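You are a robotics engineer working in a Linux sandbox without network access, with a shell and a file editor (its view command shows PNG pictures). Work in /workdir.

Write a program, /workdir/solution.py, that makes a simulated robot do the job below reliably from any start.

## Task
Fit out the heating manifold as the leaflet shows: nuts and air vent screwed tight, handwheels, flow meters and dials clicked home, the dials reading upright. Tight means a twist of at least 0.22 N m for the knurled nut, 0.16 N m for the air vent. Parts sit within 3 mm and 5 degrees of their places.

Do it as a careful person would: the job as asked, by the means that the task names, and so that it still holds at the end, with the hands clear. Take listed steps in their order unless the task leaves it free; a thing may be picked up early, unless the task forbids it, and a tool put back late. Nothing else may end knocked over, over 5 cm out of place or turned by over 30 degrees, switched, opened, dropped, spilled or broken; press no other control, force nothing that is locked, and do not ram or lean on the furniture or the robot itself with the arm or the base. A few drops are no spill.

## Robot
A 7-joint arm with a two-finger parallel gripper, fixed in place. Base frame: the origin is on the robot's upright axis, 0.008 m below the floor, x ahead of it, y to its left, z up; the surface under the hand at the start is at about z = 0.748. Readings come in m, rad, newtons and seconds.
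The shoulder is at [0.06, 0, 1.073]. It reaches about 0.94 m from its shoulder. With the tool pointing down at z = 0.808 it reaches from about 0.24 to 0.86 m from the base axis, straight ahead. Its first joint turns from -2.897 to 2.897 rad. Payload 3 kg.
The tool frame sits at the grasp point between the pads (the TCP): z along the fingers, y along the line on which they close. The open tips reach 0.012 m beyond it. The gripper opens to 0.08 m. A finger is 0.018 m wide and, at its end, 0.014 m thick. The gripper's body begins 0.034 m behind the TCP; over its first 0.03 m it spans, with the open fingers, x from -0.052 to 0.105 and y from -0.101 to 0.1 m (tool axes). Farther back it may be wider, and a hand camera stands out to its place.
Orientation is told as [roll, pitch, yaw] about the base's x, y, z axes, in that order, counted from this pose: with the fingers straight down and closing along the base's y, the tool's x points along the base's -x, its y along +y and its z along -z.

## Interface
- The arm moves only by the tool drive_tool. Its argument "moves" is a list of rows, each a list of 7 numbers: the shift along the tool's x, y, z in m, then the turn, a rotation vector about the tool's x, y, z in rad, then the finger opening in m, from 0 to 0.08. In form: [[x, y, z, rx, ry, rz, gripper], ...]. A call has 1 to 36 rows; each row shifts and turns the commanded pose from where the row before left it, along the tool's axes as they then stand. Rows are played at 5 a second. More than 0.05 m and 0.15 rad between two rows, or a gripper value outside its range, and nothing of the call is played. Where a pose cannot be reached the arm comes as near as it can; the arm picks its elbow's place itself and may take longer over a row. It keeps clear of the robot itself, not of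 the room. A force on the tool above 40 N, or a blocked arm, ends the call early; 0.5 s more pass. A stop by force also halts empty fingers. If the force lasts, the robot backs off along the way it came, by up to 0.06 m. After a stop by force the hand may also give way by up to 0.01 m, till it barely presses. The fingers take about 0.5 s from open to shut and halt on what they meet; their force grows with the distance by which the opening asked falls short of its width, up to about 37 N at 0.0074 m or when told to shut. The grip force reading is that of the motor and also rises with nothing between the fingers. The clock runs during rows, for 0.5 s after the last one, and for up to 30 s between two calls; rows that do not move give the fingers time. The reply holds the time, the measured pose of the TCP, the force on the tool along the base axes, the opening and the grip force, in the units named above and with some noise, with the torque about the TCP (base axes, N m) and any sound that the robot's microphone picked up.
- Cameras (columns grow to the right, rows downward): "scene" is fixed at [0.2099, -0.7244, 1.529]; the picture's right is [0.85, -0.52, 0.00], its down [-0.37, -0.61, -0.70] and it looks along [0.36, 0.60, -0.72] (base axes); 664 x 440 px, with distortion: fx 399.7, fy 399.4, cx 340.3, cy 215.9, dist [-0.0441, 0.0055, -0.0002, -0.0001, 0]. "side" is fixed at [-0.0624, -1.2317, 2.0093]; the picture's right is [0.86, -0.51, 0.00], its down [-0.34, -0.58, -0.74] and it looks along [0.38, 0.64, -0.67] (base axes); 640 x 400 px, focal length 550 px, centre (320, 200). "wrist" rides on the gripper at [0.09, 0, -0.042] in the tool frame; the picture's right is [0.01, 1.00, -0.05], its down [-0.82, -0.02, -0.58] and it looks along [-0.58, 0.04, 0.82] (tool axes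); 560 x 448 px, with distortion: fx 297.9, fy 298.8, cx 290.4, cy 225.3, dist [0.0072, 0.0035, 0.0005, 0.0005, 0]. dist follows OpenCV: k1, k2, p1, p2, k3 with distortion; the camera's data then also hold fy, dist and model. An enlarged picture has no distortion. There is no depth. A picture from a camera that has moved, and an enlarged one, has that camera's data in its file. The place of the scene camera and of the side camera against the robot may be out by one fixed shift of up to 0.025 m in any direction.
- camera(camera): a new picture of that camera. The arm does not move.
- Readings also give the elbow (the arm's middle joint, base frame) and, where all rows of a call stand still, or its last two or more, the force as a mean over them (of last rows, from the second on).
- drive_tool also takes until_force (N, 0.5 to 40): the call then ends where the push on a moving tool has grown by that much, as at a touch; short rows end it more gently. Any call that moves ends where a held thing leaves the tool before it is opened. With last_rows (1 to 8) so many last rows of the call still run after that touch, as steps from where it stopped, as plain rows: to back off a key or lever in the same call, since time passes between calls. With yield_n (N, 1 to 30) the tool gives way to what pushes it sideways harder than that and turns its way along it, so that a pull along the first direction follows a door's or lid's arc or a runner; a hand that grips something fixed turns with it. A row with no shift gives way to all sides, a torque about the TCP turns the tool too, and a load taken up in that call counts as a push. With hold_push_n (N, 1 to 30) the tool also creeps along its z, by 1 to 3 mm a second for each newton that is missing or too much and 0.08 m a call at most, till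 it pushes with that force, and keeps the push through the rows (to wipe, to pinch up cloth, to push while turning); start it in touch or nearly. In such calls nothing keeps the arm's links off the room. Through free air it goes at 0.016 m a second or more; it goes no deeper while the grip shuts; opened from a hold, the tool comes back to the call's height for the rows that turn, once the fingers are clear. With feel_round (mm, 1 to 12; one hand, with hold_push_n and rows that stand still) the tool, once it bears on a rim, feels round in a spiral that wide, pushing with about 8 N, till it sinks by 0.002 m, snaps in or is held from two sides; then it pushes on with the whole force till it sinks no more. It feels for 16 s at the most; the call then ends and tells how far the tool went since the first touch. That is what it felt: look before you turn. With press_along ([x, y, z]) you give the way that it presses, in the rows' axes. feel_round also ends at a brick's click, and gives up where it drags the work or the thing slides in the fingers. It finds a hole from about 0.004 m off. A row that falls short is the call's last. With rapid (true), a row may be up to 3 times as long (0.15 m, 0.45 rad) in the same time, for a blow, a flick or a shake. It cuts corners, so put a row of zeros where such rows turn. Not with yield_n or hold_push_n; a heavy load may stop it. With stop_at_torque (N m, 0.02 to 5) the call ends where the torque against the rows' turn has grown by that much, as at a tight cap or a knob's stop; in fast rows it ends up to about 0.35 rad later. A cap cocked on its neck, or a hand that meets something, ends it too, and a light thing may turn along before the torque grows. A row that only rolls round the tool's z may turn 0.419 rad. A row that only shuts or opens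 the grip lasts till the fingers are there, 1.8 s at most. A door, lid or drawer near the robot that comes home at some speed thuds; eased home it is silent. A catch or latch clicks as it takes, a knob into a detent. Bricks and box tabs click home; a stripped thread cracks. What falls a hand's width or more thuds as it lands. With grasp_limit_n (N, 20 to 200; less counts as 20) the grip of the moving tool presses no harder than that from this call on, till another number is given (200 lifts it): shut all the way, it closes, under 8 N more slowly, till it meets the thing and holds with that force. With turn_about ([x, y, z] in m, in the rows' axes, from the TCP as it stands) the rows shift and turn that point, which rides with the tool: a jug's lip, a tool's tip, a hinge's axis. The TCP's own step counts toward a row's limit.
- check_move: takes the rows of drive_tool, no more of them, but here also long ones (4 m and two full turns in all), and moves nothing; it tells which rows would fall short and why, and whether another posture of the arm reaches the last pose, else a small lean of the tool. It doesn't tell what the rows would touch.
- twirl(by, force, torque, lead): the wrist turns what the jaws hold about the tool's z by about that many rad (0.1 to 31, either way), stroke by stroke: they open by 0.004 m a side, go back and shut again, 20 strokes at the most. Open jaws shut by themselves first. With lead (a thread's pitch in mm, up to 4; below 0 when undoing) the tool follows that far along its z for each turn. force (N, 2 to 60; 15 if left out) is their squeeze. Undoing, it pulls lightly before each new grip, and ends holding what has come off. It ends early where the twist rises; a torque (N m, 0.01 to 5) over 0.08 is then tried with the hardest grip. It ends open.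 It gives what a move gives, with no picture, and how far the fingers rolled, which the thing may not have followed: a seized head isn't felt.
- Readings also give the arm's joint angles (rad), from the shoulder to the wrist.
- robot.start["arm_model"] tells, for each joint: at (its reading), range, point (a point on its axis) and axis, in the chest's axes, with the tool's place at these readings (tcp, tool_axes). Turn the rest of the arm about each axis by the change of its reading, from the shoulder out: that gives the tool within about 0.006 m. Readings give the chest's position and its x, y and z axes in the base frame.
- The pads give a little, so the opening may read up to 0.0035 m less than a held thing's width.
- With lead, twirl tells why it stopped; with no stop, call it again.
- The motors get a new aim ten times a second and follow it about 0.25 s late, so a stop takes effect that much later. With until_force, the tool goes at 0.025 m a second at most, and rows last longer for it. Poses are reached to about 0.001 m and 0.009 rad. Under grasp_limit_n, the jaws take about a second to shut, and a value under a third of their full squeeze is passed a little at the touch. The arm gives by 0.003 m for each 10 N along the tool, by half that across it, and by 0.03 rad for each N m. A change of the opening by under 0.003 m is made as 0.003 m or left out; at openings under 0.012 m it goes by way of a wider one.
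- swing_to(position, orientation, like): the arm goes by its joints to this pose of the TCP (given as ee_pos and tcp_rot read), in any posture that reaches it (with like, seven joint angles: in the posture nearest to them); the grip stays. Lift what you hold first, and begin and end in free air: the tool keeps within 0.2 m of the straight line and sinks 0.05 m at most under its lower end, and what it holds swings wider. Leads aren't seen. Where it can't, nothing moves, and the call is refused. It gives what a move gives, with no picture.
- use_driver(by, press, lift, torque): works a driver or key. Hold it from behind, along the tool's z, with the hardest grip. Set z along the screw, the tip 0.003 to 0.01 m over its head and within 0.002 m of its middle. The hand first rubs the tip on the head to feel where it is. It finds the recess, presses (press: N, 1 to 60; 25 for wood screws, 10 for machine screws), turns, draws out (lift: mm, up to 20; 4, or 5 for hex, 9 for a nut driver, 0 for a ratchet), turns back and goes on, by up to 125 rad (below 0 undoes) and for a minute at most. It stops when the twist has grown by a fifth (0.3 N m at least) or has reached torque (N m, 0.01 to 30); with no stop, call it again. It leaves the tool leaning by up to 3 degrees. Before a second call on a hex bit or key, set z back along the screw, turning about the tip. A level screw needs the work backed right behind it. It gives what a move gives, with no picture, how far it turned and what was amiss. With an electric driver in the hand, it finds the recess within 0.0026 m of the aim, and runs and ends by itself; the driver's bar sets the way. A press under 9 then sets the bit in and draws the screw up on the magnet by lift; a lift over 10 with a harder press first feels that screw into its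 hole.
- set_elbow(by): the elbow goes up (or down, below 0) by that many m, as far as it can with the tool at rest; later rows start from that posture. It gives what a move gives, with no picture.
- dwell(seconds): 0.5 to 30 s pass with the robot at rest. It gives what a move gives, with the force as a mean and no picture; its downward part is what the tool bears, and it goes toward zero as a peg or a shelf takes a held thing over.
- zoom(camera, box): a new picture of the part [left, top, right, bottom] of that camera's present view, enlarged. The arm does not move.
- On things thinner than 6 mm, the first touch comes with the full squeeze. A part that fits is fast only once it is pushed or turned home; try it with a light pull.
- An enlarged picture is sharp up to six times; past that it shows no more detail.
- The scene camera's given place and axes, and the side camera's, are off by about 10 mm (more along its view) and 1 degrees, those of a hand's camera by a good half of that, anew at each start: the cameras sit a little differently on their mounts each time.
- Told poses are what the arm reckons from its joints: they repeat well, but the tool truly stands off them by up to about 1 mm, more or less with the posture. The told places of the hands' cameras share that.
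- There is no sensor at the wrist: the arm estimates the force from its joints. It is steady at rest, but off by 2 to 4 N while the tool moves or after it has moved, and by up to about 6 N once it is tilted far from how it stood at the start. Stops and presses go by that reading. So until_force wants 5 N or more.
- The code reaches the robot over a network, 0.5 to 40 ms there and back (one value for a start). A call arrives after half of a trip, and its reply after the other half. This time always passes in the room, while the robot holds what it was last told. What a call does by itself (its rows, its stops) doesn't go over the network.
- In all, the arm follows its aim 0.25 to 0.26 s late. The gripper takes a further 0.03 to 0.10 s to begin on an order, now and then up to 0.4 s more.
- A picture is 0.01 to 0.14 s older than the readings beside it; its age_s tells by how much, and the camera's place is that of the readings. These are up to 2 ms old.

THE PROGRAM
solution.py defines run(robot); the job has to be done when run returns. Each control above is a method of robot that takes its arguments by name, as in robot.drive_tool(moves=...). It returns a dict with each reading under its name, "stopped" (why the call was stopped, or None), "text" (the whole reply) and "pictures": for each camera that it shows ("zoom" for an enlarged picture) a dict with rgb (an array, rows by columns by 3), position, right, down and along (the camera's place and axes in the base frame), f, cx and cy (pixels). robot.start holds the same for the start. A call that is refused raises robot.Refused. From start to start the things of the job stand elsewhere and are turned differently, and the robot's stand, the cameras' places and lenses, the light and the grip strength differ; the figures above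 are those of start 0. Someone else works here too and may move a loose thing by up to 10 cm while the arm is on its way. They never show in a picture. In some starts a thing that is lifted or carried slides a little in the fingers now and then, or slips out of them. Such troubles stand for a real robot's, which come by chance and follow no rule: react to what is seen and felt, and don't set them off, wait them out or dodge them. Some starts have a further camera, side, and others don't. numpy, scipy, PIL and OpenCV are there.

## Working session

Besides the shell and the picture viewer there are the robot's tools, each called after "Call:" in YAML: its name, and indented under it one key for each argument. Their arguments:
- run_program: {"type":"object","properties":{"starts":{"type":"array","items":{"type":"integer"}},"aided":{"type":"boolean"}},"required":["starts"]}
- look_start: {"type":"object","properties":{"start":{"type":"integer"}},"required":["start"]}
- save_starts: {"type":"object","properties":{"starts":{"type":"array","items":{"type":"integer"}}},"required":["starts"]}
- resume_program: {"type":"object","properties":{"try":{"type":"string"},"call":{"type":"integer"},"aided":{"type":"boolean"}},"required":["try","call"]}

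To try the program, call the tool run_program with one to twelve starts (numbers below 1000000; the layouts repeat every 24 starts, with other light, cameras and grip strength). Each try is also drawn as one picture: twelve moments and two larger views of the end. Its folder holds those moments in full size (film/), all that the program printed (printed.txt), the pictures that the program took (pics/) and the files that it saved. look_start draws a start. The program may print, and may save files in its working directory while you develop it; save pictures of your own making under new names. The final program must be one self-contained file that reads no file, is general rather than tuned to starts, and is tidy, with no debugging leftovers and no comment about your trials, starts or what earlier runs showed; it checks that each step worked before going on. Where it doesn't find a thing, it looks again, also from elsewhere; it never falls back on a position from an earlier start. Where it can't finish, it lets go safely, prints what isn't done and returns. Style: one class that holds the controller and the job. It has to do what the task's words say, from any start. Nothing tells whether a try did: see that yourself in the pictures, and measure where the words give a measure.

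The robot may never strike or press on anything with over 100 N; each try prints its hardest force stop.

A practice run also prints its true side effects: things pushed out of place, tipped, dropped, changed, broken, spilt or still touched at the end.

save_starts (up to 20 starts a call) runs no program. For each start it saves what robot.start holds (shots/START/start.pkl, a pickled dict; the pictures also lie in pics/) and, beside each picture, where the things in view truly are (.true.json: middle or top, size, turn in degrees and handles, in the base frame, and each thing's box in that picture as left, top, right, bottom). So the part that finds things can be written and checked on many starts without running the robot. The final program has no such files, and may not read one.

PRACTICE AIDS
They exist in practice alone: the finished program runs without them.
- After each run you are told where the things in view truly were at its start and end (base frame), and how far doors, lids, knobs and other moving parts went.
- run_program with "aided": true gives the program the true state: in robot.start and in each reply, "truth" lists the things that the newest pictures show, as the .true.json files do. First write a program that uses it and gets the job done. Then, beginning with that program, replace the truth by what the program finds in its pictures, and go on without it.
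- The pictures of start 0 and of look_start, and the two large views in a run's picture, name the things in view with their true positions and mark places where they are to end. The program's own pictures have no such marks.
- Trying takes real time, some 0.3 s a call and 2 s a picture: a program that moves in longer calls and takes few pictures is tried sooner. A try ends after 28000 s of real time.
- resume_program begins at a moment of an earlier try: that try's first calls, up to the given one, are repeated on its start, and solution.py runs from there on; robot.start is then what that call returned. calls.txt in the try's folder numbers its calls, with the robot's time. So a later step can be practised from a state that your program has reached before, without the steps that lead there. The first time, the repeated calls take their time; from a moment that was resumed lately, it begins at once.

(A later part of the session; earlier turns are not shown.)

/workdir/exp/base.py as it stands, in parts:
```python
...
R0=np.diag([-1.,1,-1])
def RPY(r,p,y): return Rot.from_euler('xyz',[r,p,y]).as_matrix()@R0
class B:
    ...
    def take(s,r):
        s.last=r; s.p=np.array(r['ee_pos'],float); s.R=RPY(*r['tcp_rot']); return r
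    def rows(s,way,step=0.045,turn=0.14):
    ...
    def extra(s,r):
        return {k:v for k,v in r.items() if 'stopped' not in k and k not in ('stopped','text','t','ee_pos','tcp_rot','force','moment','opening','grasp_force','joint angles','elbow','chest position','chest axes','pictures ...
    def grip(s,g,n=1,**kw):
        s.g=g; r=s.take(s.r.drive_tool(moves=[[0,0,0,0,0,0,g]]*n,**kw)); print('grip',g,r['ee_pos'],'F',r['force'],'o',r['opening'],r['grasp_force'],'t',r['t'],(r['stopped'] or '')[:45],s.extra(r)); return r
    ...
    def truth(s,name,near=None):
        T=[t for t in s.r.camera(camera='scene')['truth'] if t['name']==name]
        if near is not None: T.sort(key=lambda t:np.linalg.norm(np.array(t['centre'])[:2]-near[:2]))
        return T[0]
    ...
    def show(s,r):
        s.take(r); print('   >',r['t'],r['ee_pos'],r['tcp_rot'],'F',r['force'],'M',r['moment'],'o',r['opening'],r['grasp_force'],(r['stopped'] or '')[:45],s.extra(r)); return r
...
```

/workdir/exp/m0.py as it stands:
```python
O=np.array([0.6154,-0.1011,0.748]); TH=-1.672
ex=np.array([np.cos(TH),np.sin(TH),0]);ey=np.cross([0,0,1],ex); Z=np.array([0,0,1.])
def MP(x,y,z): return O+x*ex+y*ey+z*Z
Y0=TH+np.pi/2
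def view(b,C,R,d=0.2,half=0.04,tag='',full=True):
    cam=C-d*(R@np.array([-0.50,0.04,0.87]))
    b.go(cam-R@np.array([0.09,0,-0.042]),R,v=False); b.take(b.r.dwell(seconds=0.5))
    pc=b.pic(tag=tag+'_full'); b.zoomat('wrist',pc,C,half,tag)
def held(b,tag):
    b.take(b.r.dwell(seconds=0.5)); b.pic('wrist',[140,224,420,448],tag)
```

```bash
cd /workdir; f(){ sed "s/{'mean force': \[[^]]*\],\?/{/; s/'stops so far': '[^']*'//; s/the force on the tool chan//" $1 | cut -c1-190; }; f runs/006_start24/printed.txt | head -18; echo; f runs/006_start48/printed.txt | head -62
```

```text
{'name': 'flow meter', 'centre': [0.475, -0.503, 0.759], 'size': [0.024, 0.024, 0.056], 'yaw': 11.0, 'tilt': 99, 'foot_top_z': [0.741, 0.778]}
go [ 0.475 -0.503  0.959] err [-0.2  0.3  0.2] [-0.003  0.002 -0.002] F [0.7, -0.4, 2.2] M [0.05, 0.23, -0.03] o 0.04 0.1 t 2.0  {}
go [ 0.475 -0.503  0.839] err [-0.1 -0.6 12.5] [ 0.0282 -0.0841 -0.0606] F [0.0, -0.9, -1.8] M [0.1, 0.17, -0.03] o 0.04 0.1 t 4.2  {'out of reach, approached as far as the arm can': 'row 8 
at [ 0.4872 -0.5134  0.7845] [-11.9  10.9  50.9] [-1.3, -1.5, 0.6] 0.04
at [ 0.4872 -0.5134  0.7645] [-12.2  11.   61.1] [-0.9, -1.3, -0.2] 0.04
grip 0 [0.475, -0.5024, 0.8256] F [-0.7, -1.3, -0.2] o 0.0 27.3 t 13.5  {}
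go [ 0.4872 -0.5134  0.9145] err [-10.9  11.1 -77.9] [-0.001  -0.003  -0.0001] F [0.6, -1.1, -0.6] M [0.09, 0.18, -0.11] o 0.0 27.2 t 14.3  {'out of reach, approached as far as the arm can':
go [ 0.5685 -0.0963  0.908 ] err [-2.   0.6  0.1] [-0.0016  0.0029 -0.0049] F [2.2, -1.8, 4.3] M [0.27, 0.33, 0.14] o 0.0 27.2 t 19.6  {}
[0.506, 0.155, -0.663, 2.442, 2.861, 0.367, -2.838]
at [ 0.5685 -0.0963  0.87  ] [ 0.2  0.1 -0.1] [2.6, -1.3, 4.6] 0.0
   > 28.0 [0.5687, -0.096, 0.8397] [0.0, -0.927, -0.098] F [0.4, -1.9, 4.0] M [0.22, 0.51, 0.15] o 0.0 27.4  {}
   > 31.7 [0.5679, -0.0962, 0.838] [-0.002, -0.927, -0.098] F [0.5, -2.6, 8.8] M [0.03, 0.74, 0.05] o 0.0 27.3 stopped in row 10:  {}
grip 0.04 [0.5683, -0.0959, 0.838] F [1.0, -0.9, 5.9] o 0.04 0.2 t 33.8  {}
   > 34.9 [0.5203, -0.0912, 0.8736] [-0.002, -0.927, -0.096] F [1.9, -2.9, 5.6] M [0.49, 0.57, 0.2] o 0.04 0.0  {}
{'name': 'flow meter', 'centre': [0.744, -0.178, 0.759], 'size': [0.024, 0.024, 0.056], 'yaw': 139.0, 'tilt': 99, 'foot_top_z': [0.743, 0.775]}
go [ 0.5208 -0.0916  0.9235] err [-0.2  0.3  0.5] [ 0.004   0.005  -0.0012] F [0.1, -0.4, -0.1] M [0.13, -0.01, 0.01] o 0.04 0.2 t 39.0  {}
{'name': 'dial thermometer', 'centre': [0.354, -0.475, 0.767], 'size': [0.044, 0.044, 0.04], 'yaw': -15.0, 'tilt': 0, 'foot_top_z': [0.748, 0.787]}
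go [ 0.354 -0.475  0.9  ] err [ 0.7 -0.2 -2. ] [-0.004 -0.002 -0.002] F [0.3, 0.1, 0.4] M [0.09, 0.08, 0.1] o 0.065 0.0 t 41.6  {}

{'name': 'air vent', 'centre': [0.486, -0.377, 0.764], 'size': [0.032, 0.032, 0.055], 'yaw': -106.0, 'tilt': 90, 'foot_top_z': [0.748, 0.78]}
go [ 0.486 -0.377  0.964] err [-0.7  0.6  0.5] [-0.004  0.002 -0.002] F [-0.3, 0.3, -1.1] M [-0.05, 0.08, -0.09] o 0.0499 0.0 t 3.8  {}
go [ 0.486 -0.377  0.844] err [-0.3 -0.1  0.2] [-0.      0.002   0.0019] F [-0.1, -0.7, 0.4] M [0.07, -0.03, -0.2] o 0.0499 0.1 t 6.3  {}
at [ 0.486 -0.377  0.765] [ 0.2 -0.2  0.1] [1.2, -0.1, 0.2] 0.0499
grip 0 [0.4861, -0.3772, 0.7652] F [0.7, 0.0, 0.4] o 0.0313 28.4 t 11.1  {}
go [ 0.486 -0.377  0.824] err [-0.6  0.   0.3] [0. 0. 0.] F [-0.5, -1.3, -2.9] M [0.07, -0.12, -0.21] o 0.0313 28.0 t 12.0  {}
go [ 0.42  -0.1    0.824] err [ 0.   0.4 -0.4] [-0.    -0.007 -0.005] F [-1.6, -1.6, -1.4] M [0.2, -0.2, -0.21] o 0.0313 28.2 t 14.7  {}
at [ 0.42   -0.1     0.7655] [-0.3 -0.1 -0.3] [0.4, -0.4, -0.3] 0.0313
grip 0.05 [0.4197, -0.1001, 0.7653] F [0.5, -0.4, 0.8] o 0.0501 0.1 t 19.3  {}
go [ 0.42  -0.1    0.814] err [-0.2 -0.2 -0.4] [ 0.002  0.001 -0.002] F [0.7, -0.5, -0.2] M [-0.11, 0.23, -0.15] o 0.0501 0.1 t 20.2  {}
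{'name': 'air vent', 'centre': [0.42, -0.097, 0.764], 'size': [0.032, 0.032, 0.055], 'yaw': 90.0, 'tilt': 90, 'foot_top_z': [0.745, 0.783]}
go [ 0.431  -0.1     0.8145] err [0.4 0.  0.4] [-0.005   0.001   0.0026] F [-2.3, -1.6, -0.1] M [0.13, 0.03, -0.35] o 0.0501 0.0 t 22.1  {}
[0.543, 0.648, -0.735, 2.149, 0.222, 1.363, -0.414]
at [ 0.431  -0.1     0.7645] [-0.2 -0.3  0.5] [-1.6, -0.1, 1.8] 0.0501
grip 0 [0.4309, -0.1003, 0.7651] F [-2.1, -0.9, 1.7] o 0.0315 28.2 t 27.2  { }
go [ 0.431  -0.1     0.8845] err [ 0.5 -0.1 -0.6] [-0.0022  0.005  -0.0007] F [-1.5, -1.1, 0.1] M [-0.06, -0.17, -0.29] o 0.0315 27.6 t 28.4  {}
go [ 0.45 -0.1   0.85] err [ 0.2 -0.2  0.3] [-0.002   0.0048 -0.0023] F [1.5, -1.0, -4.4] M [0.16, -0.13, -0.07] o 0.0315 28.1 t 33.3  {}
[1.401, 0.607, -1.433, 2.791, 2.41, 0.698, -2.121]
at [ 0.45   -0.1     0.7905] [0.4 0.6 0.4] [2.7, -0.5, -5.3] 0.0313
   > 38.5 [0.4501, -0.0999, 0.7875] [0.0, -0.716, 0.003] F [2.1, -0.3, -3.1] M [-0.11, 0.2, -0.01] o 0.0313 27.6 stopped in row 5: g {}
grip 0.05 [0.4502, -0.0999, 0.7875] F [2.4, -0.3, -2.9] o 0.0504 0.0 t 40.5  { }
   > 41.6 [0.4106, -0.0999, 0.8327] [0.0, -0.716, 0.003] F [0.9, -0.7, -4.3] M [-0.05, -0.17, -0.24] o 0.0504 0.1  {}
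{'name': 'air vent', 'centre': [0.451, -0.101, 0.775], 'size': [0.032, 0.032, 0.055], 'yaw': 172.0, 'tilt': 0, 'foot_top_z': [0.748, 0.803]}
go [ 0.451 -0.101  0.845] err [ 0.1 -0.6  0. ] [ 0.005   0.004  -0.0002] F [-0.8, -0.4, -0.5] M [-0.16, -0.05, -0.18] o 0.0504 0.1 t 43.4  {}
at [ 0.451 -0.101  0.788] [-0.3 -0.3  0.1] [0.9, -0.5, 0.8] 0.0504
grip 0 [0.4507, -0.1013, 0.788] F [1.6, -0.7, 1.6] o 0.0315 28.4 t 48.2  { }
go [ 0.451 -0.101  0.9  ] err [0.4 0.3 0.4] [-0.002  0.     0.002] F [-0.8, -0.2, -2.0] M [0.08, 0.09, -0.19] o 0.0315 27.6 t 49.3  {}
at [ 0.6434 -0.2266  0.862 ] [ 0. -0.  0.] [0.4, -0.6, -2.2] 0.0315
   > 57.7 [0.642, -0.2269, 0.853] [-0.002, -0.002, -0.106] F [0.5, -0.6, 2.7] M [0.01, 0.11, -0.12] o 0.0315 28.0 stopped in row 6: g {}
{'name': 'air vent', 'centre': [0.642, -0.227, 0.84], 'size': [0.032, 0.032, 0.055], 'yaw': 172.0, 'tilt': 0, 'foot_top_z': [0.813, 0.868]}
   > 62.5 [0.642, -0.227, 0.8521] [-0.002, -0.003, -2.505] F [-1.9, -0.3, 0.4] M [0.23, 0.37, -0.24] o 0.0315 27.5  { }
grip 0.042 [0.6432, -0.227, 0.8535] F [-0.4, -2.0, 0.1] o 0.0416 0.1 t 63.4  { }
   > 66.7 [0.6435, -0.2273, 0.8536] [0.002, 0.002, 2.293] F [-0.2, 0.7, -1.7] M [-0.04, 0.04, -0.18] o 0.0416 0.0  { }
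grip 0 [0.6429, -0.2279, 0.8532] F [-3.6, -1.0, -0.7] o 0.0313 27.9 t 68.2  { }
   > 73.9 [0.6429, -0.226, 0.8521] [-0.002, -0.006, -2.507] F [-3.0, 2.0, -0.1] M [0.02, 0.0, -0.24] o 0.0313 27.6  { }
grip 0.042 [0.6438, -0.2269, 0.8533] F [-1.1, -0.5, -0.3] o 0.0423 0.0 t 74.6  { }
   > 77.9 [0.6433, -0.2267, 0.853] [0.004, 0.0, 2.295] F [-0.1, -1.3, 0.4] M [0.06, 0.07, -0.01] o 0.0423 0.0  { }
grip 0 [0.6424, -0.2275, 0.8528] F [-2.2, -2.1, 0.6] o 0.0313 28.2 t 78.8  { }
   > 83.0 [0.6425, -0.2265, 0.8514] [-0.001, -0.002, -2.506] F [-3.9, 0.8, 1.1] M [-0.14, -0.01, -0.01] o 0.0313 27.9  { }
grip 0.042 [0.6432, -0.2273, 0.8526] F [-0.4, -0.1, -0.1] o 0.0421 0.1 t 83.7  { }
   > 87.0 [0.643, -0.2275, 0.8529] [0.007, 0.002, 2.301] F [1.0, -0.1, -0.2] M [-0.2, 0.23, -0.05] o 0.0421 0.1  { }
grip 0 [0.6428, -0.2279, 0.8531] F [-1.3, -1.5, -0.4] o 0.0315 27.4 t 88.4  { }
   > 92.5 [0.6428, -0.226, 0.8518] [-0.002, -0.004, -2.503] F [-2.3, 1.1, 0.1] M [0.02, 0.17, -0.13] o 0.0315 27.9  { }
grip 0.042 [0.6436, -0.2269, 0.8529] F [1.5, -0.9, -1.1] o 0.0423 0.0 t 93.5  { }
   > 96.8 [0.6433, -0.227, 0.8533] [0.007, 0.004, 2.295] F [-1.3, -1.2, -0.5] M [0.04, -0.21, -0.09] o 0.0423 0.1  { }
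grip 0 [0.6428, -0.2277, 0.8532] F [-3.2, -2.3, -0.8] o 0.0315 28.5 t 97.7  { }
   > 99.9 [0.6417, -0.2268, 0.8526] [0.002, 0.007, 0.241] F [1.9, -2.9, 0.6] M [-0.04, -0.04, -0.03] o 0.0315 28.2 stopped in row 9: the torque grew by the amou {}
   > 101.2 [0.6417, -0.2269, 0.8526] [0.002, 0.007, 0.206] F [2.6, 0.2, 0.2] M [0.06, 0.11, 0.06] o 0.0315 28.0  { }
   > 102.5 [0.6417, -0.2269, 0.8526] [0.002, 0.007, 0.157] F [2.3, -0.5, 0.8] M [0.17, 0.04, 0.19] o 0.0315 27.9  { }
   > 103.8 [0.6414, -0.2269, 0.8527] [0.001, 0.005, 0.1] F [0.2, 1.9, 0.4] M [-0.05, -0.08, 0.1] o 0.0313 27.8  { }
   > 105.2 [0.6413, -0.2269, 0.8528] [0.005, 0.011, 0.049] F [-1.2, -0.6, -0.4] M [-0.05, -0.1, -0.1] o 0.0311 28.1  { }
   > 106.5 [0.6414, -0.2269, 0.8528] [0.004, 0.011, 0.003] F [0.0, -1.4, -0.1] M [0.03, 0.02, 0.19] o 0.0311 28.2  { }
   > 107.8 [0.6414, -0.2268, 0.8528] [0.003, 0.011, -0.044] F [-0.9, -1.4, 0.0] M [0.11, -0.05, 0.14] o 0.0311 28.2  { }
   > 109.1 [0.6414, -0.2268, 0.8528] [0.004, 0.009, -0.093] F [2.7, 0.4, 0.0] M [0.09, 0.2, 0.12] o 0.0311 28.1  { }
   > 110.5 [0.6413, -0.2268, 0.8527] [0.003, 0.008, -0.143] F [1.4, 0.6, -0.5] M [0.0, 0.18, 0.24] o 0.0311 27.7  { }
   > 111.8 [0.6413, -0.2268, 0.8527] [0.003, 0.009, -0.187] F [3.0, 1.8, -0.8] M [-0.05, 0.22, 0.42] o 0.0311 27.9  { }
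   > 113.1 [0.6412, -0.2268, 0.8527] [0.002, 0.009, -0.239] F [-0.2, -1.9, -1.7] M [0.2, 0.02, 0.41] o 0.0313 27.9  { }
   > 114.4 [0.6413, -0.2268, 0.8527] [0.002, 0.007, -0.295] F [1.2, -1.6, 0.2] M [0.21, 0.16, 0.33] o 0.0315 27.6  { }
   > 115.7 [0.6412, -0.2267, 0.8527] [0.003, 0.007, -0.342] F [3.1, 0.1, -0.1] M [0.19, 0.11, 0.22] o 0.0315 28.1  { }
   > 117.1 [0.6414, -0.2267, 0.8527] [0.0, 0.012, -0.499] F [3.0, 1.4, -0.1] M [0.05, 0.13, -0.04] o 0.0311 28.1  { }
   > 118.4 [0.6415, -0.2266, 0.8527] [0.0, 0.005, -0.639] F [1.7, 3.0, 0.4] M [-0.03, 0.26, 0.09] o 0.0313 28.2  { }
   > 119.7 [0.6415, -0.2265, 0.8527] [-0.001, 0.009, -0.794] F [1.3, 2.5, -0.1] M [0.14, -0.04, 0.09] o 0.0313 27.6  { }
```

```bash
cd /workdir; cat > exp/kin.py <<'E'
S=np.array([.06,0,1.073])
LIM=np.array([[-2.86234, 2.86234], [-1.72788, 1.72788], [-2.86234, 2.86234], [0.10472, 3.03687], [-2.86234, 2.86234], [-0.57596, 3.12414], [-3.64774, 2.07694]])
def turn(axis,a):
    a=np.asarray(a,float); i,j=(axis+1)%3,(axis+2)%3
    R=np.zeros(a.shape+(3,3)); R[...,axis,axis]=1; R[...,i,i]=R[...,j,j]=np.cos(a); R[...,j,i]=np.sin(a); R[...,i,j]=-np.sin(a); return R
def fk(q):
    q=np.asarray(q,float).T
    R3=turn(2,q[0])@turn(1,q[1])@turn(2,q[2]); E=S+R3@[.0825,0,.316]; R4=R3@turn(1,q[3]); W=E+R4@[-.0825,0,.384]
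    R6=R4@turn(2,q[4])@turn(1,q[5]); return W+R6@[-.088,0,.207],R6@turn(2,q[6]),E,W
def ik(p,R):
    u=R.T@(p-S)-[0,0,.207]; d=np.array([.1,.2,.35,.5,.7,.95,1.25]); psi=np.r_[0,d,-d,np.pi/2]; psi=np.r_[psi,psi+np.pi]
    q7=np.tile(psi-np.arctan2(u[1],u[0]),2); sg=np.repeat([1,-1],len(psi))
    v=turn(2,q7)@u+[.088,0,0]; l1,l2=np.hypot(.0825,.316),np.hypot(.0825,.384)
    with np.errstate(invalid='ignore'):
        q4=np.arccos(((v*v).sum(1)-l1*l1-l2*l2)/(2*l1*l2))+np.arctan2(.0825,.316)+np.arctan2(.0825,.384)
        w=turn(1,-q4)@[.0825,0,.316]+[-.0825,0,.384]; s5=-v[:,1]/w[:,0]; c5=sg*np.sqrt(1-s5*s5)
    q5=np.arctan2(s5,c5); q6=np.arctan2(w[:,0]*c5,w[:,2])-np.arctan2(v[:,0],v[:,2])
    R3=R@turn(2,-q7)@turn(1,-q6)@turn(2,-q5)@turn(1,-q4)
    Q=np.concatenate([np.c_[np.arctan2(k*R3[:,1,2],k*R3[:,0,2]),k*np.arccos(np.clip(R3[:,2,2],-1,1)),np.arctan2(k*R3[:,2,1],-k*R3[:,2,0]),q4,q5,q6,q7] for k in (1,-1)])
    mid=LIM.mean(1); Q=(Q-mid+np.pi)%(2*np.pi)+mid-np.pi
    return Q[((Q>LIM[:,0]+.05)&(Q<LIM[:,1]-.05)).all(1)]
E
cat > exp/e4.py <<'E'
class C(B):
    def __init__(s,r): B.__init__(s,r); s.cp,s.cR=s.p.copy(),s.R.copy()
    def line(s,p,R,step=.045,wait=2,dr=4,**kw):
        p=np.array(p,float); p0,R_=s.cp.copy(),s.cR.copy(); rv=Rot.from_matrix(R_.T@R).as_rotvec()
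        n=max(1,int(np.ceil(max(np.linalg.norm(p-p0)/step,np.linalg.norm(rv)/.14)))); rows=[]
        for i in range(1,n+1):
            d=np.round(s.cR.T@(p0+(p-p0)*i/n-s.cp),4); w=np.round(Rot.from_matrix(s.cR.T@R_@Rot.from_rotvec(rv*i/n).as_matrix()).as_rotvec(),dr)
            s.cp=s.cp+s.cR@d; s.cR=s.cR@Rot.from_rotvec(w).as_matrix(); rows.append([*map(float,d),*map(float,w),s.g])
        t=s.last['t']; r=s.take(s.r.drive_tool(moves=rows+[[0]*6+[s.g]]*wait,**kw)); s.rep('line %d'%n,t)
    def rep(s,w,t): r=s.last; print(w,round(r['t']-t,1),np.round((s.p-s.cp)*1000,1),np.round(Rot.from_matrix(s.cR.T@s.R).as_rotvec()*1000),np.round(r['joint angles'],2),'fk',np.round((fk(r['joint angles'])[0]-s.p)*1000,1),r['force'],r['stopped'],{k:v for k,v in s.extra(r).items() if k!='mean force'})
    def swing(s,p,R,alt=0):
        p=np.array(p,float); Q=ik(p,R)
        if not len(Q): print('no ik',p); return
        q=Q[np.argmin(-fk(Q)[2][:,2]*10+np.abs(Q[:,2]-alt)+.2*np.abs(Q[:,4]))]; t=s.last['t']; t0=time.time()
        try: s.take(s.r.swing_to(position=p.tolist(),orientation=Rot.from_matrix(R@R0).as_euler('xyz').tolist(),like=q.tolist()))
        except s.r.Refused as e: print('refused',e,np.round(q,2)); return
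        s.cp,s.cR=p,R; print('   like',np.round(q,2),round(time.time()-t0,1)); s.rep('swing',t); s.take(s.r.dwell(seconds=.5)); s.rep('dw',t)
def run(robot):
    np.set_printoptions(suppress=True,linewidth=200)
    b=C(robot); I=RPY(0,0,0)
    b.line([.45,-.3,.95],I,.02); b.line([.65,.3,.9],RPY(.1,.2,1),.03); b.line([.55,0,.92],RPY(0,0,-1),dr=7); b.line([.55,0,.93],b.cR,.0004); b.line([.5503,0,.93],b.cR); b.line([.5506,0,.93],b.cR)
    b.swing([.5,-.4,.9],RPY(0,0,.5)); b.line([.5,-.4,.82],b.cR,.02); b.line([.5,-.4,.9],b.cR,.02)
    b.swing([.5,.4,.9],RPY(0,0,-2.6)); b.swing([.5,.4,.9],RPY(0,0,-1.2)); b.swing([.5,.4,.9],RPY(0,0,-1.2),1.0);b.line([.5,.4,.82],b.cR,.02); b.line([.5,.4,.9],b.cR,.02)
    b.swing([.43,0,.9],RPY(0,.85,0)); b.line([.43,0,.82],b.cR,.02);b.line([.43,0,.9],b.cR,.02)
    b.swing([.55,-.1,.92],RPY(0,-.9,0)); b.line([.55,-.1,.88],b.cR,.02);b.line([.55,-.1,.92],b.cR,.02)
    d=np.array([np.cos(.6),np.sin(.6),0]); R=RPY(0,-.78,.6)
    b.swing(S*[1,1,0]+.8*d+.9*Z,R)
    for r in (.85,.87,.88,.885,.89,.895,.9,.905,.91): b.line(S*[1,1,0]+r*d+.8*Z,R,.01); print(r,len(ik(b.cp,R)))
    b.line(S*[1,1,0]+.8*d+.9*Z,R,.02)
    b.g=.03;b.line(b.cp,R); b.line(b.cp-.2*d,RPY(0,0,0))
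    b.line([.55,.45,.78],b.cR); b.line([.55,.45,.75],b.cR,.002,0,until_force=6); b.line(b.cp,b.cR); print(b.p)
E
cat exp/base.py exp/m0.py exp/kin.py exp/e4.py > solution.py
```

```text
(no output)
```

Call:
run_program:
  starts: [0]
  aided: true

```text
start 0: the program ran to its end; ended at 98 s after 43 calls; force stops 0; side effects: none; picture: runs/007_start0/film.png
truly, at the start (base frame, m): valve insert middle [0.727, 0.046, 0.77], turned -150.0 degrees; valve insert middle [0.79, 0.072, 0.77], turned 141.0 degrees; valve insert middle [0.605, 0.261, 0.77], turned 123.0 degrees; knurled nut middle [0.798, 0.294, 0.755], turned 23.0 degrees; knurled nut middle [0.504, 0.197, 0.755], turned 8.0 degrees; knurled nut middle [0.847, 0.111, 0.755], turned 170.0 degrees; blue handwheel middle [0.561, -0.478, 0.759], turned -93.0 degrees; green handwheel middle [0.578, -0.319, 0.759], turned -96.0 degrees; yellow handwheel middle [0.548, -0.397, 0.759], turned -95.0 degrees; flow meter middle [0.472, -0.283, 0.759], turned 150.0 degrees; flow meter middle [0.744, -0.178, 0.759], turned 139.0 degrees; flow meter middle [0.475, -0.503, 0.759], turned 11.0 degrees; pressure gauge middle [0.55, 0.108, 0.767], turned 68.0 degrees; dial thermometer middle [0.355, -0.475, 0.767], turned -15.0 degrees; air vent middle [0.487, -0.377, 0.764], turned -106.0 degrees; valve block middle [0.687, 0.196, 0.757], turned -110.0 degrees
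truly, at the end (base frame, m): valve insert middle [0.727, 0.046, 0.77], turned -150.0 degrees; valve insert middle [0.79, 0.072, 0.77], turned 141.0 degrees; valve insert middle [0.605, 0.261, 0.77], turned 123.0 degrees; knurled nut middle [0.798, 0.294, 0.755], turned 23.0 degrees; knurled nut middle [0.504, 0.197, 0.755], turned 8.0 degrees; knurled nut middle [0.847, 0.111, 0.755], turned 170.0 degrees; blue handwheel middle [0.561, -0.478, 0.759], turned -93.0 degrees; green handwheel middle [0.578, -0.319, 0.759], turned -96.0 degrees; yellow handwheel middle [0.548, -0.397, 0.759], turned -95.0 degrees; flow meter middle [0.472, -0.283, 0.759], turned 150.0 degrees; flow meter middle [0.744, -0.178, 0.759], turned 139.0 degrees; flow meter middle [0.475, -0.503, 0.759], turned 11.0 degrees; pressure gauge middle [0.55, 0.108, 0.767], turned 68.0 degrees; dial thermometer middle [0.355, -0.475, 0.767], turned -15.0 degrees; air vent middle [0.487, -0.377, 0.764], turned -106.0 degrees; valve block middle [0.687, 0.196, 0.757], turned -110.0 degrees
[-0.1, 0.1, -0.6] None {}
dw 5.8 [-0.5 -0.  -0.2] [ 4. -0.  4.] [ 0.61  0.81 -0.01  1.65 -0.   -0.1   0.01] fk [-0.   0.  -0.5] [-0.4, -0.4, -1.6] None {}
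line 12 3.3 [-0.1  0.  -0.4] [ 4. -0.  4.] [ 0.6   1.18 -0.    1.22 -0.   -0.05  0.01] fk [-0.1  0.8  0.7] [-0.9, -1.0, -0.5] None {}
0.85 11
line 2 1.3 [-0.  -0.2 -0.2] [ 4. -0.  4.] [ 0.6   1.26 -0.    1.06 -0.    0.03  0.01] fk [ 0.5 -0.3  0.7] [-1.8, -1.9, -2.2] None {}
0.87 15
line 2 1.4 [-0.9  0.  -0.3] [ 4. -0.  4.] [ 0.6   1.31 -0.    0.97 -0.    0.08  0.01] fk [ 0.4 -1.  -0.5] [-1.3, -1.5, -1.9] None {}
0.88 11
line 1 1.1 [-0.5 -0.3  0.2] [ 4. -0.  4.] [ 0.6   1.34 -0.    0.91 -0.    0.11  0.01] fk [0.  0.6 0.2] [-1.7, -1.2, -1.7] None {}
0.885 11
line 1 1.2 [-0.7 -0.2 -0. ] [ 4. -0.  4.] [ 0.6   1.38 -0.    0.84 -0.    0.14  0.01] fk [ 0.4 -0.4  0.4] [-1.5, -1.6, -0.5] None {}
0.89 10
line 1 1.1 [-0.3  0.2  0.1] [ 4. -0.  4.] [ 0.6   1.42 -0.    0.76 -0.    0.18  0.01] fk [-0.2  0.3  0.1] [-0.1, -0.3, -1.7] None {}
0.895 9
line 1 1.2 [-0.4 -0.5 -0.2] [ 4. -0.  4.] [ 0.6   1.48 -0.    0.65 -0.    0.23  0.01] fk [ 0.6 -0.5  1. ] [-0.7, -2.3, -1.5] None {}
0.9 5
line 1 1.9 [-1.8 -1.4  0.6] [-3.  0. -3.] [ 0.62  1.58 -0.06  0.47  0.11  0.31 -0.05] fk [-0.1 -0.  -0.2] [-0.4, -1.3, -1.3] None {}
0.905 0
line 1 0.7 [-6.  -4.3  0.5] [-3.  0. -3.] [ 0.62  1.58 -0.06  0.47  0.11  0.31 -0.05] fk [-0.1 -0.  -0.1] [-0.6, -1.2, -1.2] None {'out of reach, approached as far as the arm can': 'row 1 (row 1: the arm is stretched; short by 0.007 m and 0.0 rad)'}
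0.91 0
line 8 2.7 [-6.7 -3.9  0.5] [ 1. -0. -1.] [ 0.64  0.79  0.    1.68  0.3  -0.11 -0.26] fk [ 0.  -0.4 -0.2] [-0.6, -1.2, -1.5] None {}
line 1 1.3 [-6.7 -3.9  0.5] [ 3.  1. -1.] [ 0.64  0.79  0.    1.68  0.3  -0.11 -0.26] fk [ 0.1 -0.2 -0.1] [-0.4, -1.2, -1.4] None {}
line 7 2.4 [-6.3 -3.7  0.7] [ 0. -1. -3.] [ 1.08  0.41 -0.5   2.05  0.28  0.75  0.41] fk [ 0.4 -0.4 -0.4] [1.8, -0.1, -0.5] None {}
line 4 1.7 [-6.5 -3.9  0.2] [ 0. -0. -3.] [ 1.08  0.8  -0.36  1.74  0.42  0.68  0.49] fk [ 0.1 -0.5 -0.4] [0.8, -0.7, -0.4] None {}
line 16 3.3 [-6.2 -4.   9.8] [ 0. -0. -3.] [ 1.07  0.84 -0.34  1.72  0.43  0.65  0.48] fk [ 0.3 -0.6 -0.3] [-1.6, -1.0, 2.0] stopped in row 14: the force on the tool changed by as much as was asked; the commanded pose now lies on the row's line, as far along as the tool got {}
line 1 1.2 [-6.2 -3.9  9.8] [ 0. -0. -3.] [ 1.07  0.84 -0.34  1.72  0.43  0.65  0.48] fk [ 0.7 -0.5 -0.2] [-1.2, -0.7, 1.2] None {}
[0.5438 0.4461 0.7598]
```

```bash
cd /workdir; D=$(ls -d runs/* | tail -1); cut -c1-230 $D/printed.txt | head -42
```

```text
line 22 5.3 [-0.2 -0.4  0.2] [0. 1. 0.] [ 0.35  0.02 -1.    2.4   0.03  0.73 -0.68] fk [-0.5 -0.2 -0.1] [-0.8, 1.0, 0.0] None {}
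line 22 5.4 [-0.4  0.7 -0.3] [-1.  1.  0.] [ 0.77  0.7  -0.38  1.51  0.24  1.21 -0.65] fk [-0.2  0.2 -0. ] [0.4, -0.6, -0.1] None {}
line 15 4.0 [ 0.1  0.2 -0.3] [ 2.  4. -2.] [ 1.    0.13 -0.99  2.42  0.18  0.66  0.87] fk [ 0.3 -0.5  0.1] [0.8, 0.0, -1.7] None {}
line 26 6.1 [0.2 0.5 0.1] [ 2.  4. -2.] [ 1.01  0.09 -1.    2.41  0.13  0.69  0.91] fk [0.3 0.9 0.5] [0.9, -0.1, -2.1] None {}
line 1 1.1 [0.6 0.  0.2] [ 2.  4. -2.] [ 1.01  0.1  -1.    2.41  0.13  0.69  0.9 ] fk [-0.  -0.3 -0.2] [-0.1, 0.0, -1.4] None {}
line 1 1.2 [ 0.3 -0.   0.2] [ 2.  4. -2.] [ 1.01  0.1  -1.    2.41  0.13  0.69  0.9 ] fk [-0.  -0.3 -0.2] [0.1, -0.2, -1.4] None {}
   like [-0.74  0.36  0.    2.05 -0.    0.73 -1.24] 2.3
swing 3.6 [ 0.  -0.7 -0.1] [ 2. -2. -1.] [-0.74  0.36  0.    2.05  0.    0.72 -1.24] fk [-0.   0.6 -0.6] [-0.4, 0.0, -0.7] None {}
dw 4.6 [ 0.1 -0.3 -0.1] [ 2. -2.  1.] [-0.74  0.36 -0.    2.05  0.    0.72 -1.24] fk [-0.4 -0.2 -0.6] [-0.2, 0.3, -0.6] None {}
line 5 2.0 [-0.2 -0.4 -0.2] [ 2. -2.  1.] [-0.74  0.52 -0.    2.05  0.    0.57 -1.24] fk [ 0.1 -0.5  0.2] [-0.5, 0.5, 0.9] None {}
line 5 1.9 [ 0.  -0.4  0.2] [ 2. -2.  1.] [-0.74  0.36 -0.    2.05  0.    0.72 -1.24] fk [0.3 0.1 0.3] [0.1, -0.8, -0.8] None {}
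   like [ 0.74  0.36  0.    2.05  0.    0.73 -2.95] 1.9
swing 3.3 [ 0.1 -0.1 -0.3] [-3.  0. -3.] [ 0.73  0.36  0.01  2.05 -0.01  0.73 -2.94] fk [-0.4 -0.6 -0.7] [1.3, -0.2, -0.4] None {}
dw 4.3 [ 0.   0.  -0.4] [-1.  0. -3.] [ 0.73  0.36  0.01  2.05 -0.01  0.73 -2.94] fk [ 0.3 -0.1  0.2] [1.2, -0.2, -0.4] None {}
   like [ 0.74  0.36 -0.    2.05  0.    0.73  1.94] 4.4
swing 7.3 [0.2 0.  0.2] [-2. -0.  2.] [ 0.77  0.36 -0.04  2.05  0.02  0.73  1.93] fk [ 0.2 -0.4  0.3] [-1.2, -0.5, -0.6] None {}
dw 8.3 [0.2 0.  0.2] [-2. -0.  1.] [ 0.77  0.36 -0.04  2.05  0.02  0.73  1.92] fk [ 0.2 -0.4  0.3] [-1.2, -0.5, -0.6] None {}
   like [ 0.74  0.36 -0.    2.05  0.    0.73  1.94] 0.5
swing 0.8 [ 0.2 -0.1  0.2] [-2. -0.  1.] [ 0.77  0.36 -0.04  2.05  0.02  0.73  1.92] fk [ 0.2 -0.3  0.3] [-1.2, -0.5, -0.7] None {}
dw 1.8 [ 0.2 -0.1  0.2] [-2. -0.  1.] [ 0.77  0.36 -0.04  2.05  0.02  0.73  1.92] fk [ 0.2 -0.3  0.3] [-1.1, -0.7, -0.5] None {}
line 5 2.0 [-0.2  0.2 -0.4] [-2. -0.  1.] [ 0.74  0.52 -0.    2.05  0.    0.57  1.94] fk [-0.2  0.3  0.3] [0.9, -0.5, 0.8] None {}
line 5 1.9 [-0.4  0.   0.4] [-2. -0.  1.] [ 0.74  0.36 -0.01  2.05  0.    0.73  1.94] fk [-0.3 -0.5 -0.8] [-0.3, 0.2, -1.7] None {}
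   like [0.   0.28 0.   2.2  0.   1.51 0.  ] 2.3
swing 3.4 [ 0.1 -0.1  0.3] [ 0. -2.  0.] [ 0.04  0.28 -0.04  2.2   0.01  1.51 -0.01] fk [0.1 0.2 0.1] [2.5, 1.1, -2.6] None {}
dw 4.4 [0.2 0.2 0.1] [ 1. -2.  1.] [ 0.04  0.28 -0.04  2.2   0.01  1.51 -0.01] fk [ 0.4 -0.1  0.1] [2.4, 1.2, -2.5] None {}
line 5 1.9 [-0.4  0.  -0.1] [ 1. -2.  1.] [-0.    0.45  0.    2.2  -0.    1.34  0.  ] fk [ 0.2 -0.2  0.3] [1.6, -0.3, -2.2] None {}
line 4 1.8 [-0.6  0.1  0. ] [ 1. -2.  1.] [-0.    0.27  0.    2.2  -0.    1.51  0.  ] fk [ 0.1 -0.4  0.2] [0.8, 1.9, -4.0] None {}
   like [-1.06  0.1   0.86  2.47  2.74  0.29 -2.94] 2.7
swing 4.8 [-0.1 -0.2 -0.5] [-2. -0.  2.] [-1.06  0.09  0.86  2.47  2.73  0.3  -2.92] fk [-0.3 -0.3  0.3] [0.0, 0.6, 0.2] None {}
dw 5.8 [ 0.  -0.1 -0.4] [-2. -0.  2.] [-1.06  0.09  0.86  2.47  2.73  0.3  -2.92] fk [-0.4 -0.4  0.2] [0.0, 0.6, 0.0] None {}
line 3 1.6 [-0.  -0.5 -0.1] [-2. -0.  2.] [-0.99  0.23  0.75  2.46  2.84  0.36 -3.14] fk [ 0.3 -0.   0.3] [-0.7, -0.7, -0.4] None {}
line 2 1.3 [ 0.3 -0.3 -0.1] [ 0.  3. -3.] [-1.02  0.09  0.82  2.47  2.73  0.29 -2.93] fk [-0.2 -0.2 -0.2] [-0.2, -1.4, -1.3] None {}
   like [ 0.6   0.81  0.    1.65  0.   -0.1   0.  ] 3.0
swing 4.7 [-0.3 -0.2 -0.5] [ 4. -0.  4.] [ 0.61  0.81 -0.01  1.65 -0.   -0.1   0.01] fk [ 0.1 -0.2 -0.2] [-0.1, 0.1, -0.6] None {}
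dw 5.8 [-0.5 -0.  -0.2] [ 4. -0.  4.] [ 0.61  0.81 -0.01  1.65 -0.   -0.1   0.01] fk [-0.   0.  -0.5] [-0.4, -0.4, -1.6] None {}
line 12 3.3 [-0.1  0.  -0.4] [ 4. -0.  4.] [ 0.6   1.18 -0.    1.22 -0.   -0.05  0.01] fk [-0.1  0.8  0.7] [-0.9, -1.0, -0.5] None {}
0.85 11
line 2 1.3 [-0.  -0.2 -0.2] [ 4. -0.  4.] [ 0.6   1.26 -0.    1.06 -0.    0.03  0.01] fk [ 0.5 -0.3  0.7] [-1.8, -1.9, -2.2] None {}
0.87 15
line 2 1.4 [-0.9  0.  -0.3] [ 4. -0.  4.] [ 0.6   1.31 -0.    0.97 -0.    0.08  0.01] fk [ 0.4 -1.  -0.5] [-1.3, -1.5, -1.9] None {}
0.88 11
line 1 1.1 [-0.5 -0.3  0.2] [ 4. -0.  4.] [ 0.6   1.34 -0.    0.91 -0.    0.11  0.01] fk [0.  0.6 0.2] [-1.7, -1.2, -1.7] None {}
```

```bash
cd /workdir; sed -n '1,/^def run/p' exp/e4.py | head -n -1 > exp/c.py; cat >> exp/c.py <<'E'
    def rep(s,w,t):
        if s.last['stopped'] or any('reach' in k for k in s.last): s.cp=s.p.copy()
        if 'heard' in s.last or any('reach' in k for k in s.last): print('   !',s.extra(s.last))
E
cat > exp/e5.py <<'E'
def touch(b,P):
    for g,yaw,roll,pitch,h in ((.03,0,0,0,.012),(.03,0,0,.3,.015),(.03,0,0,.6,.016),(.03,0,0,.8,.016),(.03,0,0,.95,.02),(.03,0,0,1.1,.031),(.03,0,0,1.25,.04),(.03,0,0,-.3,.016),(.03,0,0,-.5,.02),(.03,0,0,-.65,.033),(.03,0,0,-.85,.052),(.03,0,0,-1.05,.07),(.03,0,.2,0,.02),(.03,0,.45,0,.027),(.0,0,.7,0,.042),(.08,0,.5,0,.04)):
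        R=RPY(roll,pitch,yaw); b.g=g; Q=np.array([P[0]+(.2 if pitch<0 else 0),P[1],0]); R=turn(2,np.arctan2(P[1],Q[0]-.06))@R
        b.line(b.cp+[0,0,.08],b.cR,wait=0); b.swing(Q+Z*.9,R); b.line(Q+Z*(P[2]+h+.007),R,.02); b.line(Q+Z*(P[2]+h-.015),R,.001,0,until_force=6)
        print(g,roll,pitch,round((b.p[2]-P[2])*1000,1),b.last['moment'],b.last.get('stops so far'))
def capture(b,T,depth,offs):
    for o in offs:
        b.line(T+Z*.004+ex*o,b.cR,.02); p=b.p; b.line(T+ex*o-Z*depth,b.cR,.001,0,until_force=7)
        print('off',o,'before',np.round((p-T)@np.c_[ex,ey,Z]*1000,1),'after',np.round((b.p-T)@np.c_[ex,ey,Z]*1000,1),b.last['force'],bool(b.last['stopped']))
        b.cp=T+ex*o+Z*(b.p-T)[2]; b.line(T+Z*.004+ex*o,b.cR,.005,0)
def get(b,name,near,g,h):
    R=RPY(0,0,Y0); b.g=g; b.line(b.cp*[1,1,0]+.93*Z,b.cR)
    for z in (.9,.83):
        C=np.array(b.truth(name,np.array(near))['centre']); b.line([*C[:2],z],R)
    C=np.array(b.truth(name,np.array(near))['centre']); b.line([*C[:2],z],R); b.line([*C[:2],.748+h],R,.015); b.grip(0); b.line([*C[:2],.92],R)
def fits(b):
    offs=[-.003,-.002,-.001,.003,.002,.001,0]
    get(b,'dial thermometer',[0,0],.065,.035); T=MP(-.122,-.04,.075+.035); b.line(T+Z*.05,b.cR); capture(b,T,.009,offs)
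    b.line(T-Z*.02,b.cR,.001,0,until_force=7); print(b.p-T);b.line(T-Z*.03,b.cR,.001,0,until_force=28); print(b.p-T,b.truth('dial thermometer'))
    for k in range(3): b.show(b.r.drive_tool(moves=[[0,0,0,0,0,.03,b.g]]*2+[[0,0,0,0,0,0,b.g]]*2))
    b.grip(.065); b.cR=b.R; print(b.truth('dial thermometer'))
    get(b,'valve insert',[.6,.26],.035,.037); T=MP(-.06,.04,.075+.037); b.line(T+Z*.07,b.cR); capture(b,T,.018,offs); b.grip(.035)
    get(b,'knurled nut',[.5,.2],.055,.014); T=MP(-.06,.04,.075+.031+.014); b.line(T+Z*.05,b.cR); capture(b,T,.037,offs); b.grip(.05);  print(b.truth('knurled nut',T))
    b.grip(0,2); b.show(b.r.twirl(by=31,force=20,torque=0.3,lead=1.5)); print(b.truth('knurled nut',T))
    for tq in (.4,.55,.7,1.): b.show(b.r.twirl(by=1,force=40,torque=tq,lead=1.5)); print(b.truth('knurled nut',T))
    b.cp,b.cR=b.p,b.R
    get(b,'blue handwheel',[0,0],.055,.016); T=MP(-.06,.04,.075+.031+.016); b.line(T+Z*.05,b.cR); capture(b,T,.007,offs)
def run(robot):
    np.set_printoptions(suppress=True,linewidth=200)
    b=C(robot)
    if abs(b.p[1]-0.1125)<.002: touch(b,[.45,.45,.748])
    elif abs(b.p[1]+0.2575)<.002: touch(b,[.45,.45,.748])
    else: fits(b)
E
cat exp/base.py exp/m0.py exp/kin.py exp/c.py exp/e5.py > solution.py
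```

```text
(no output)
```

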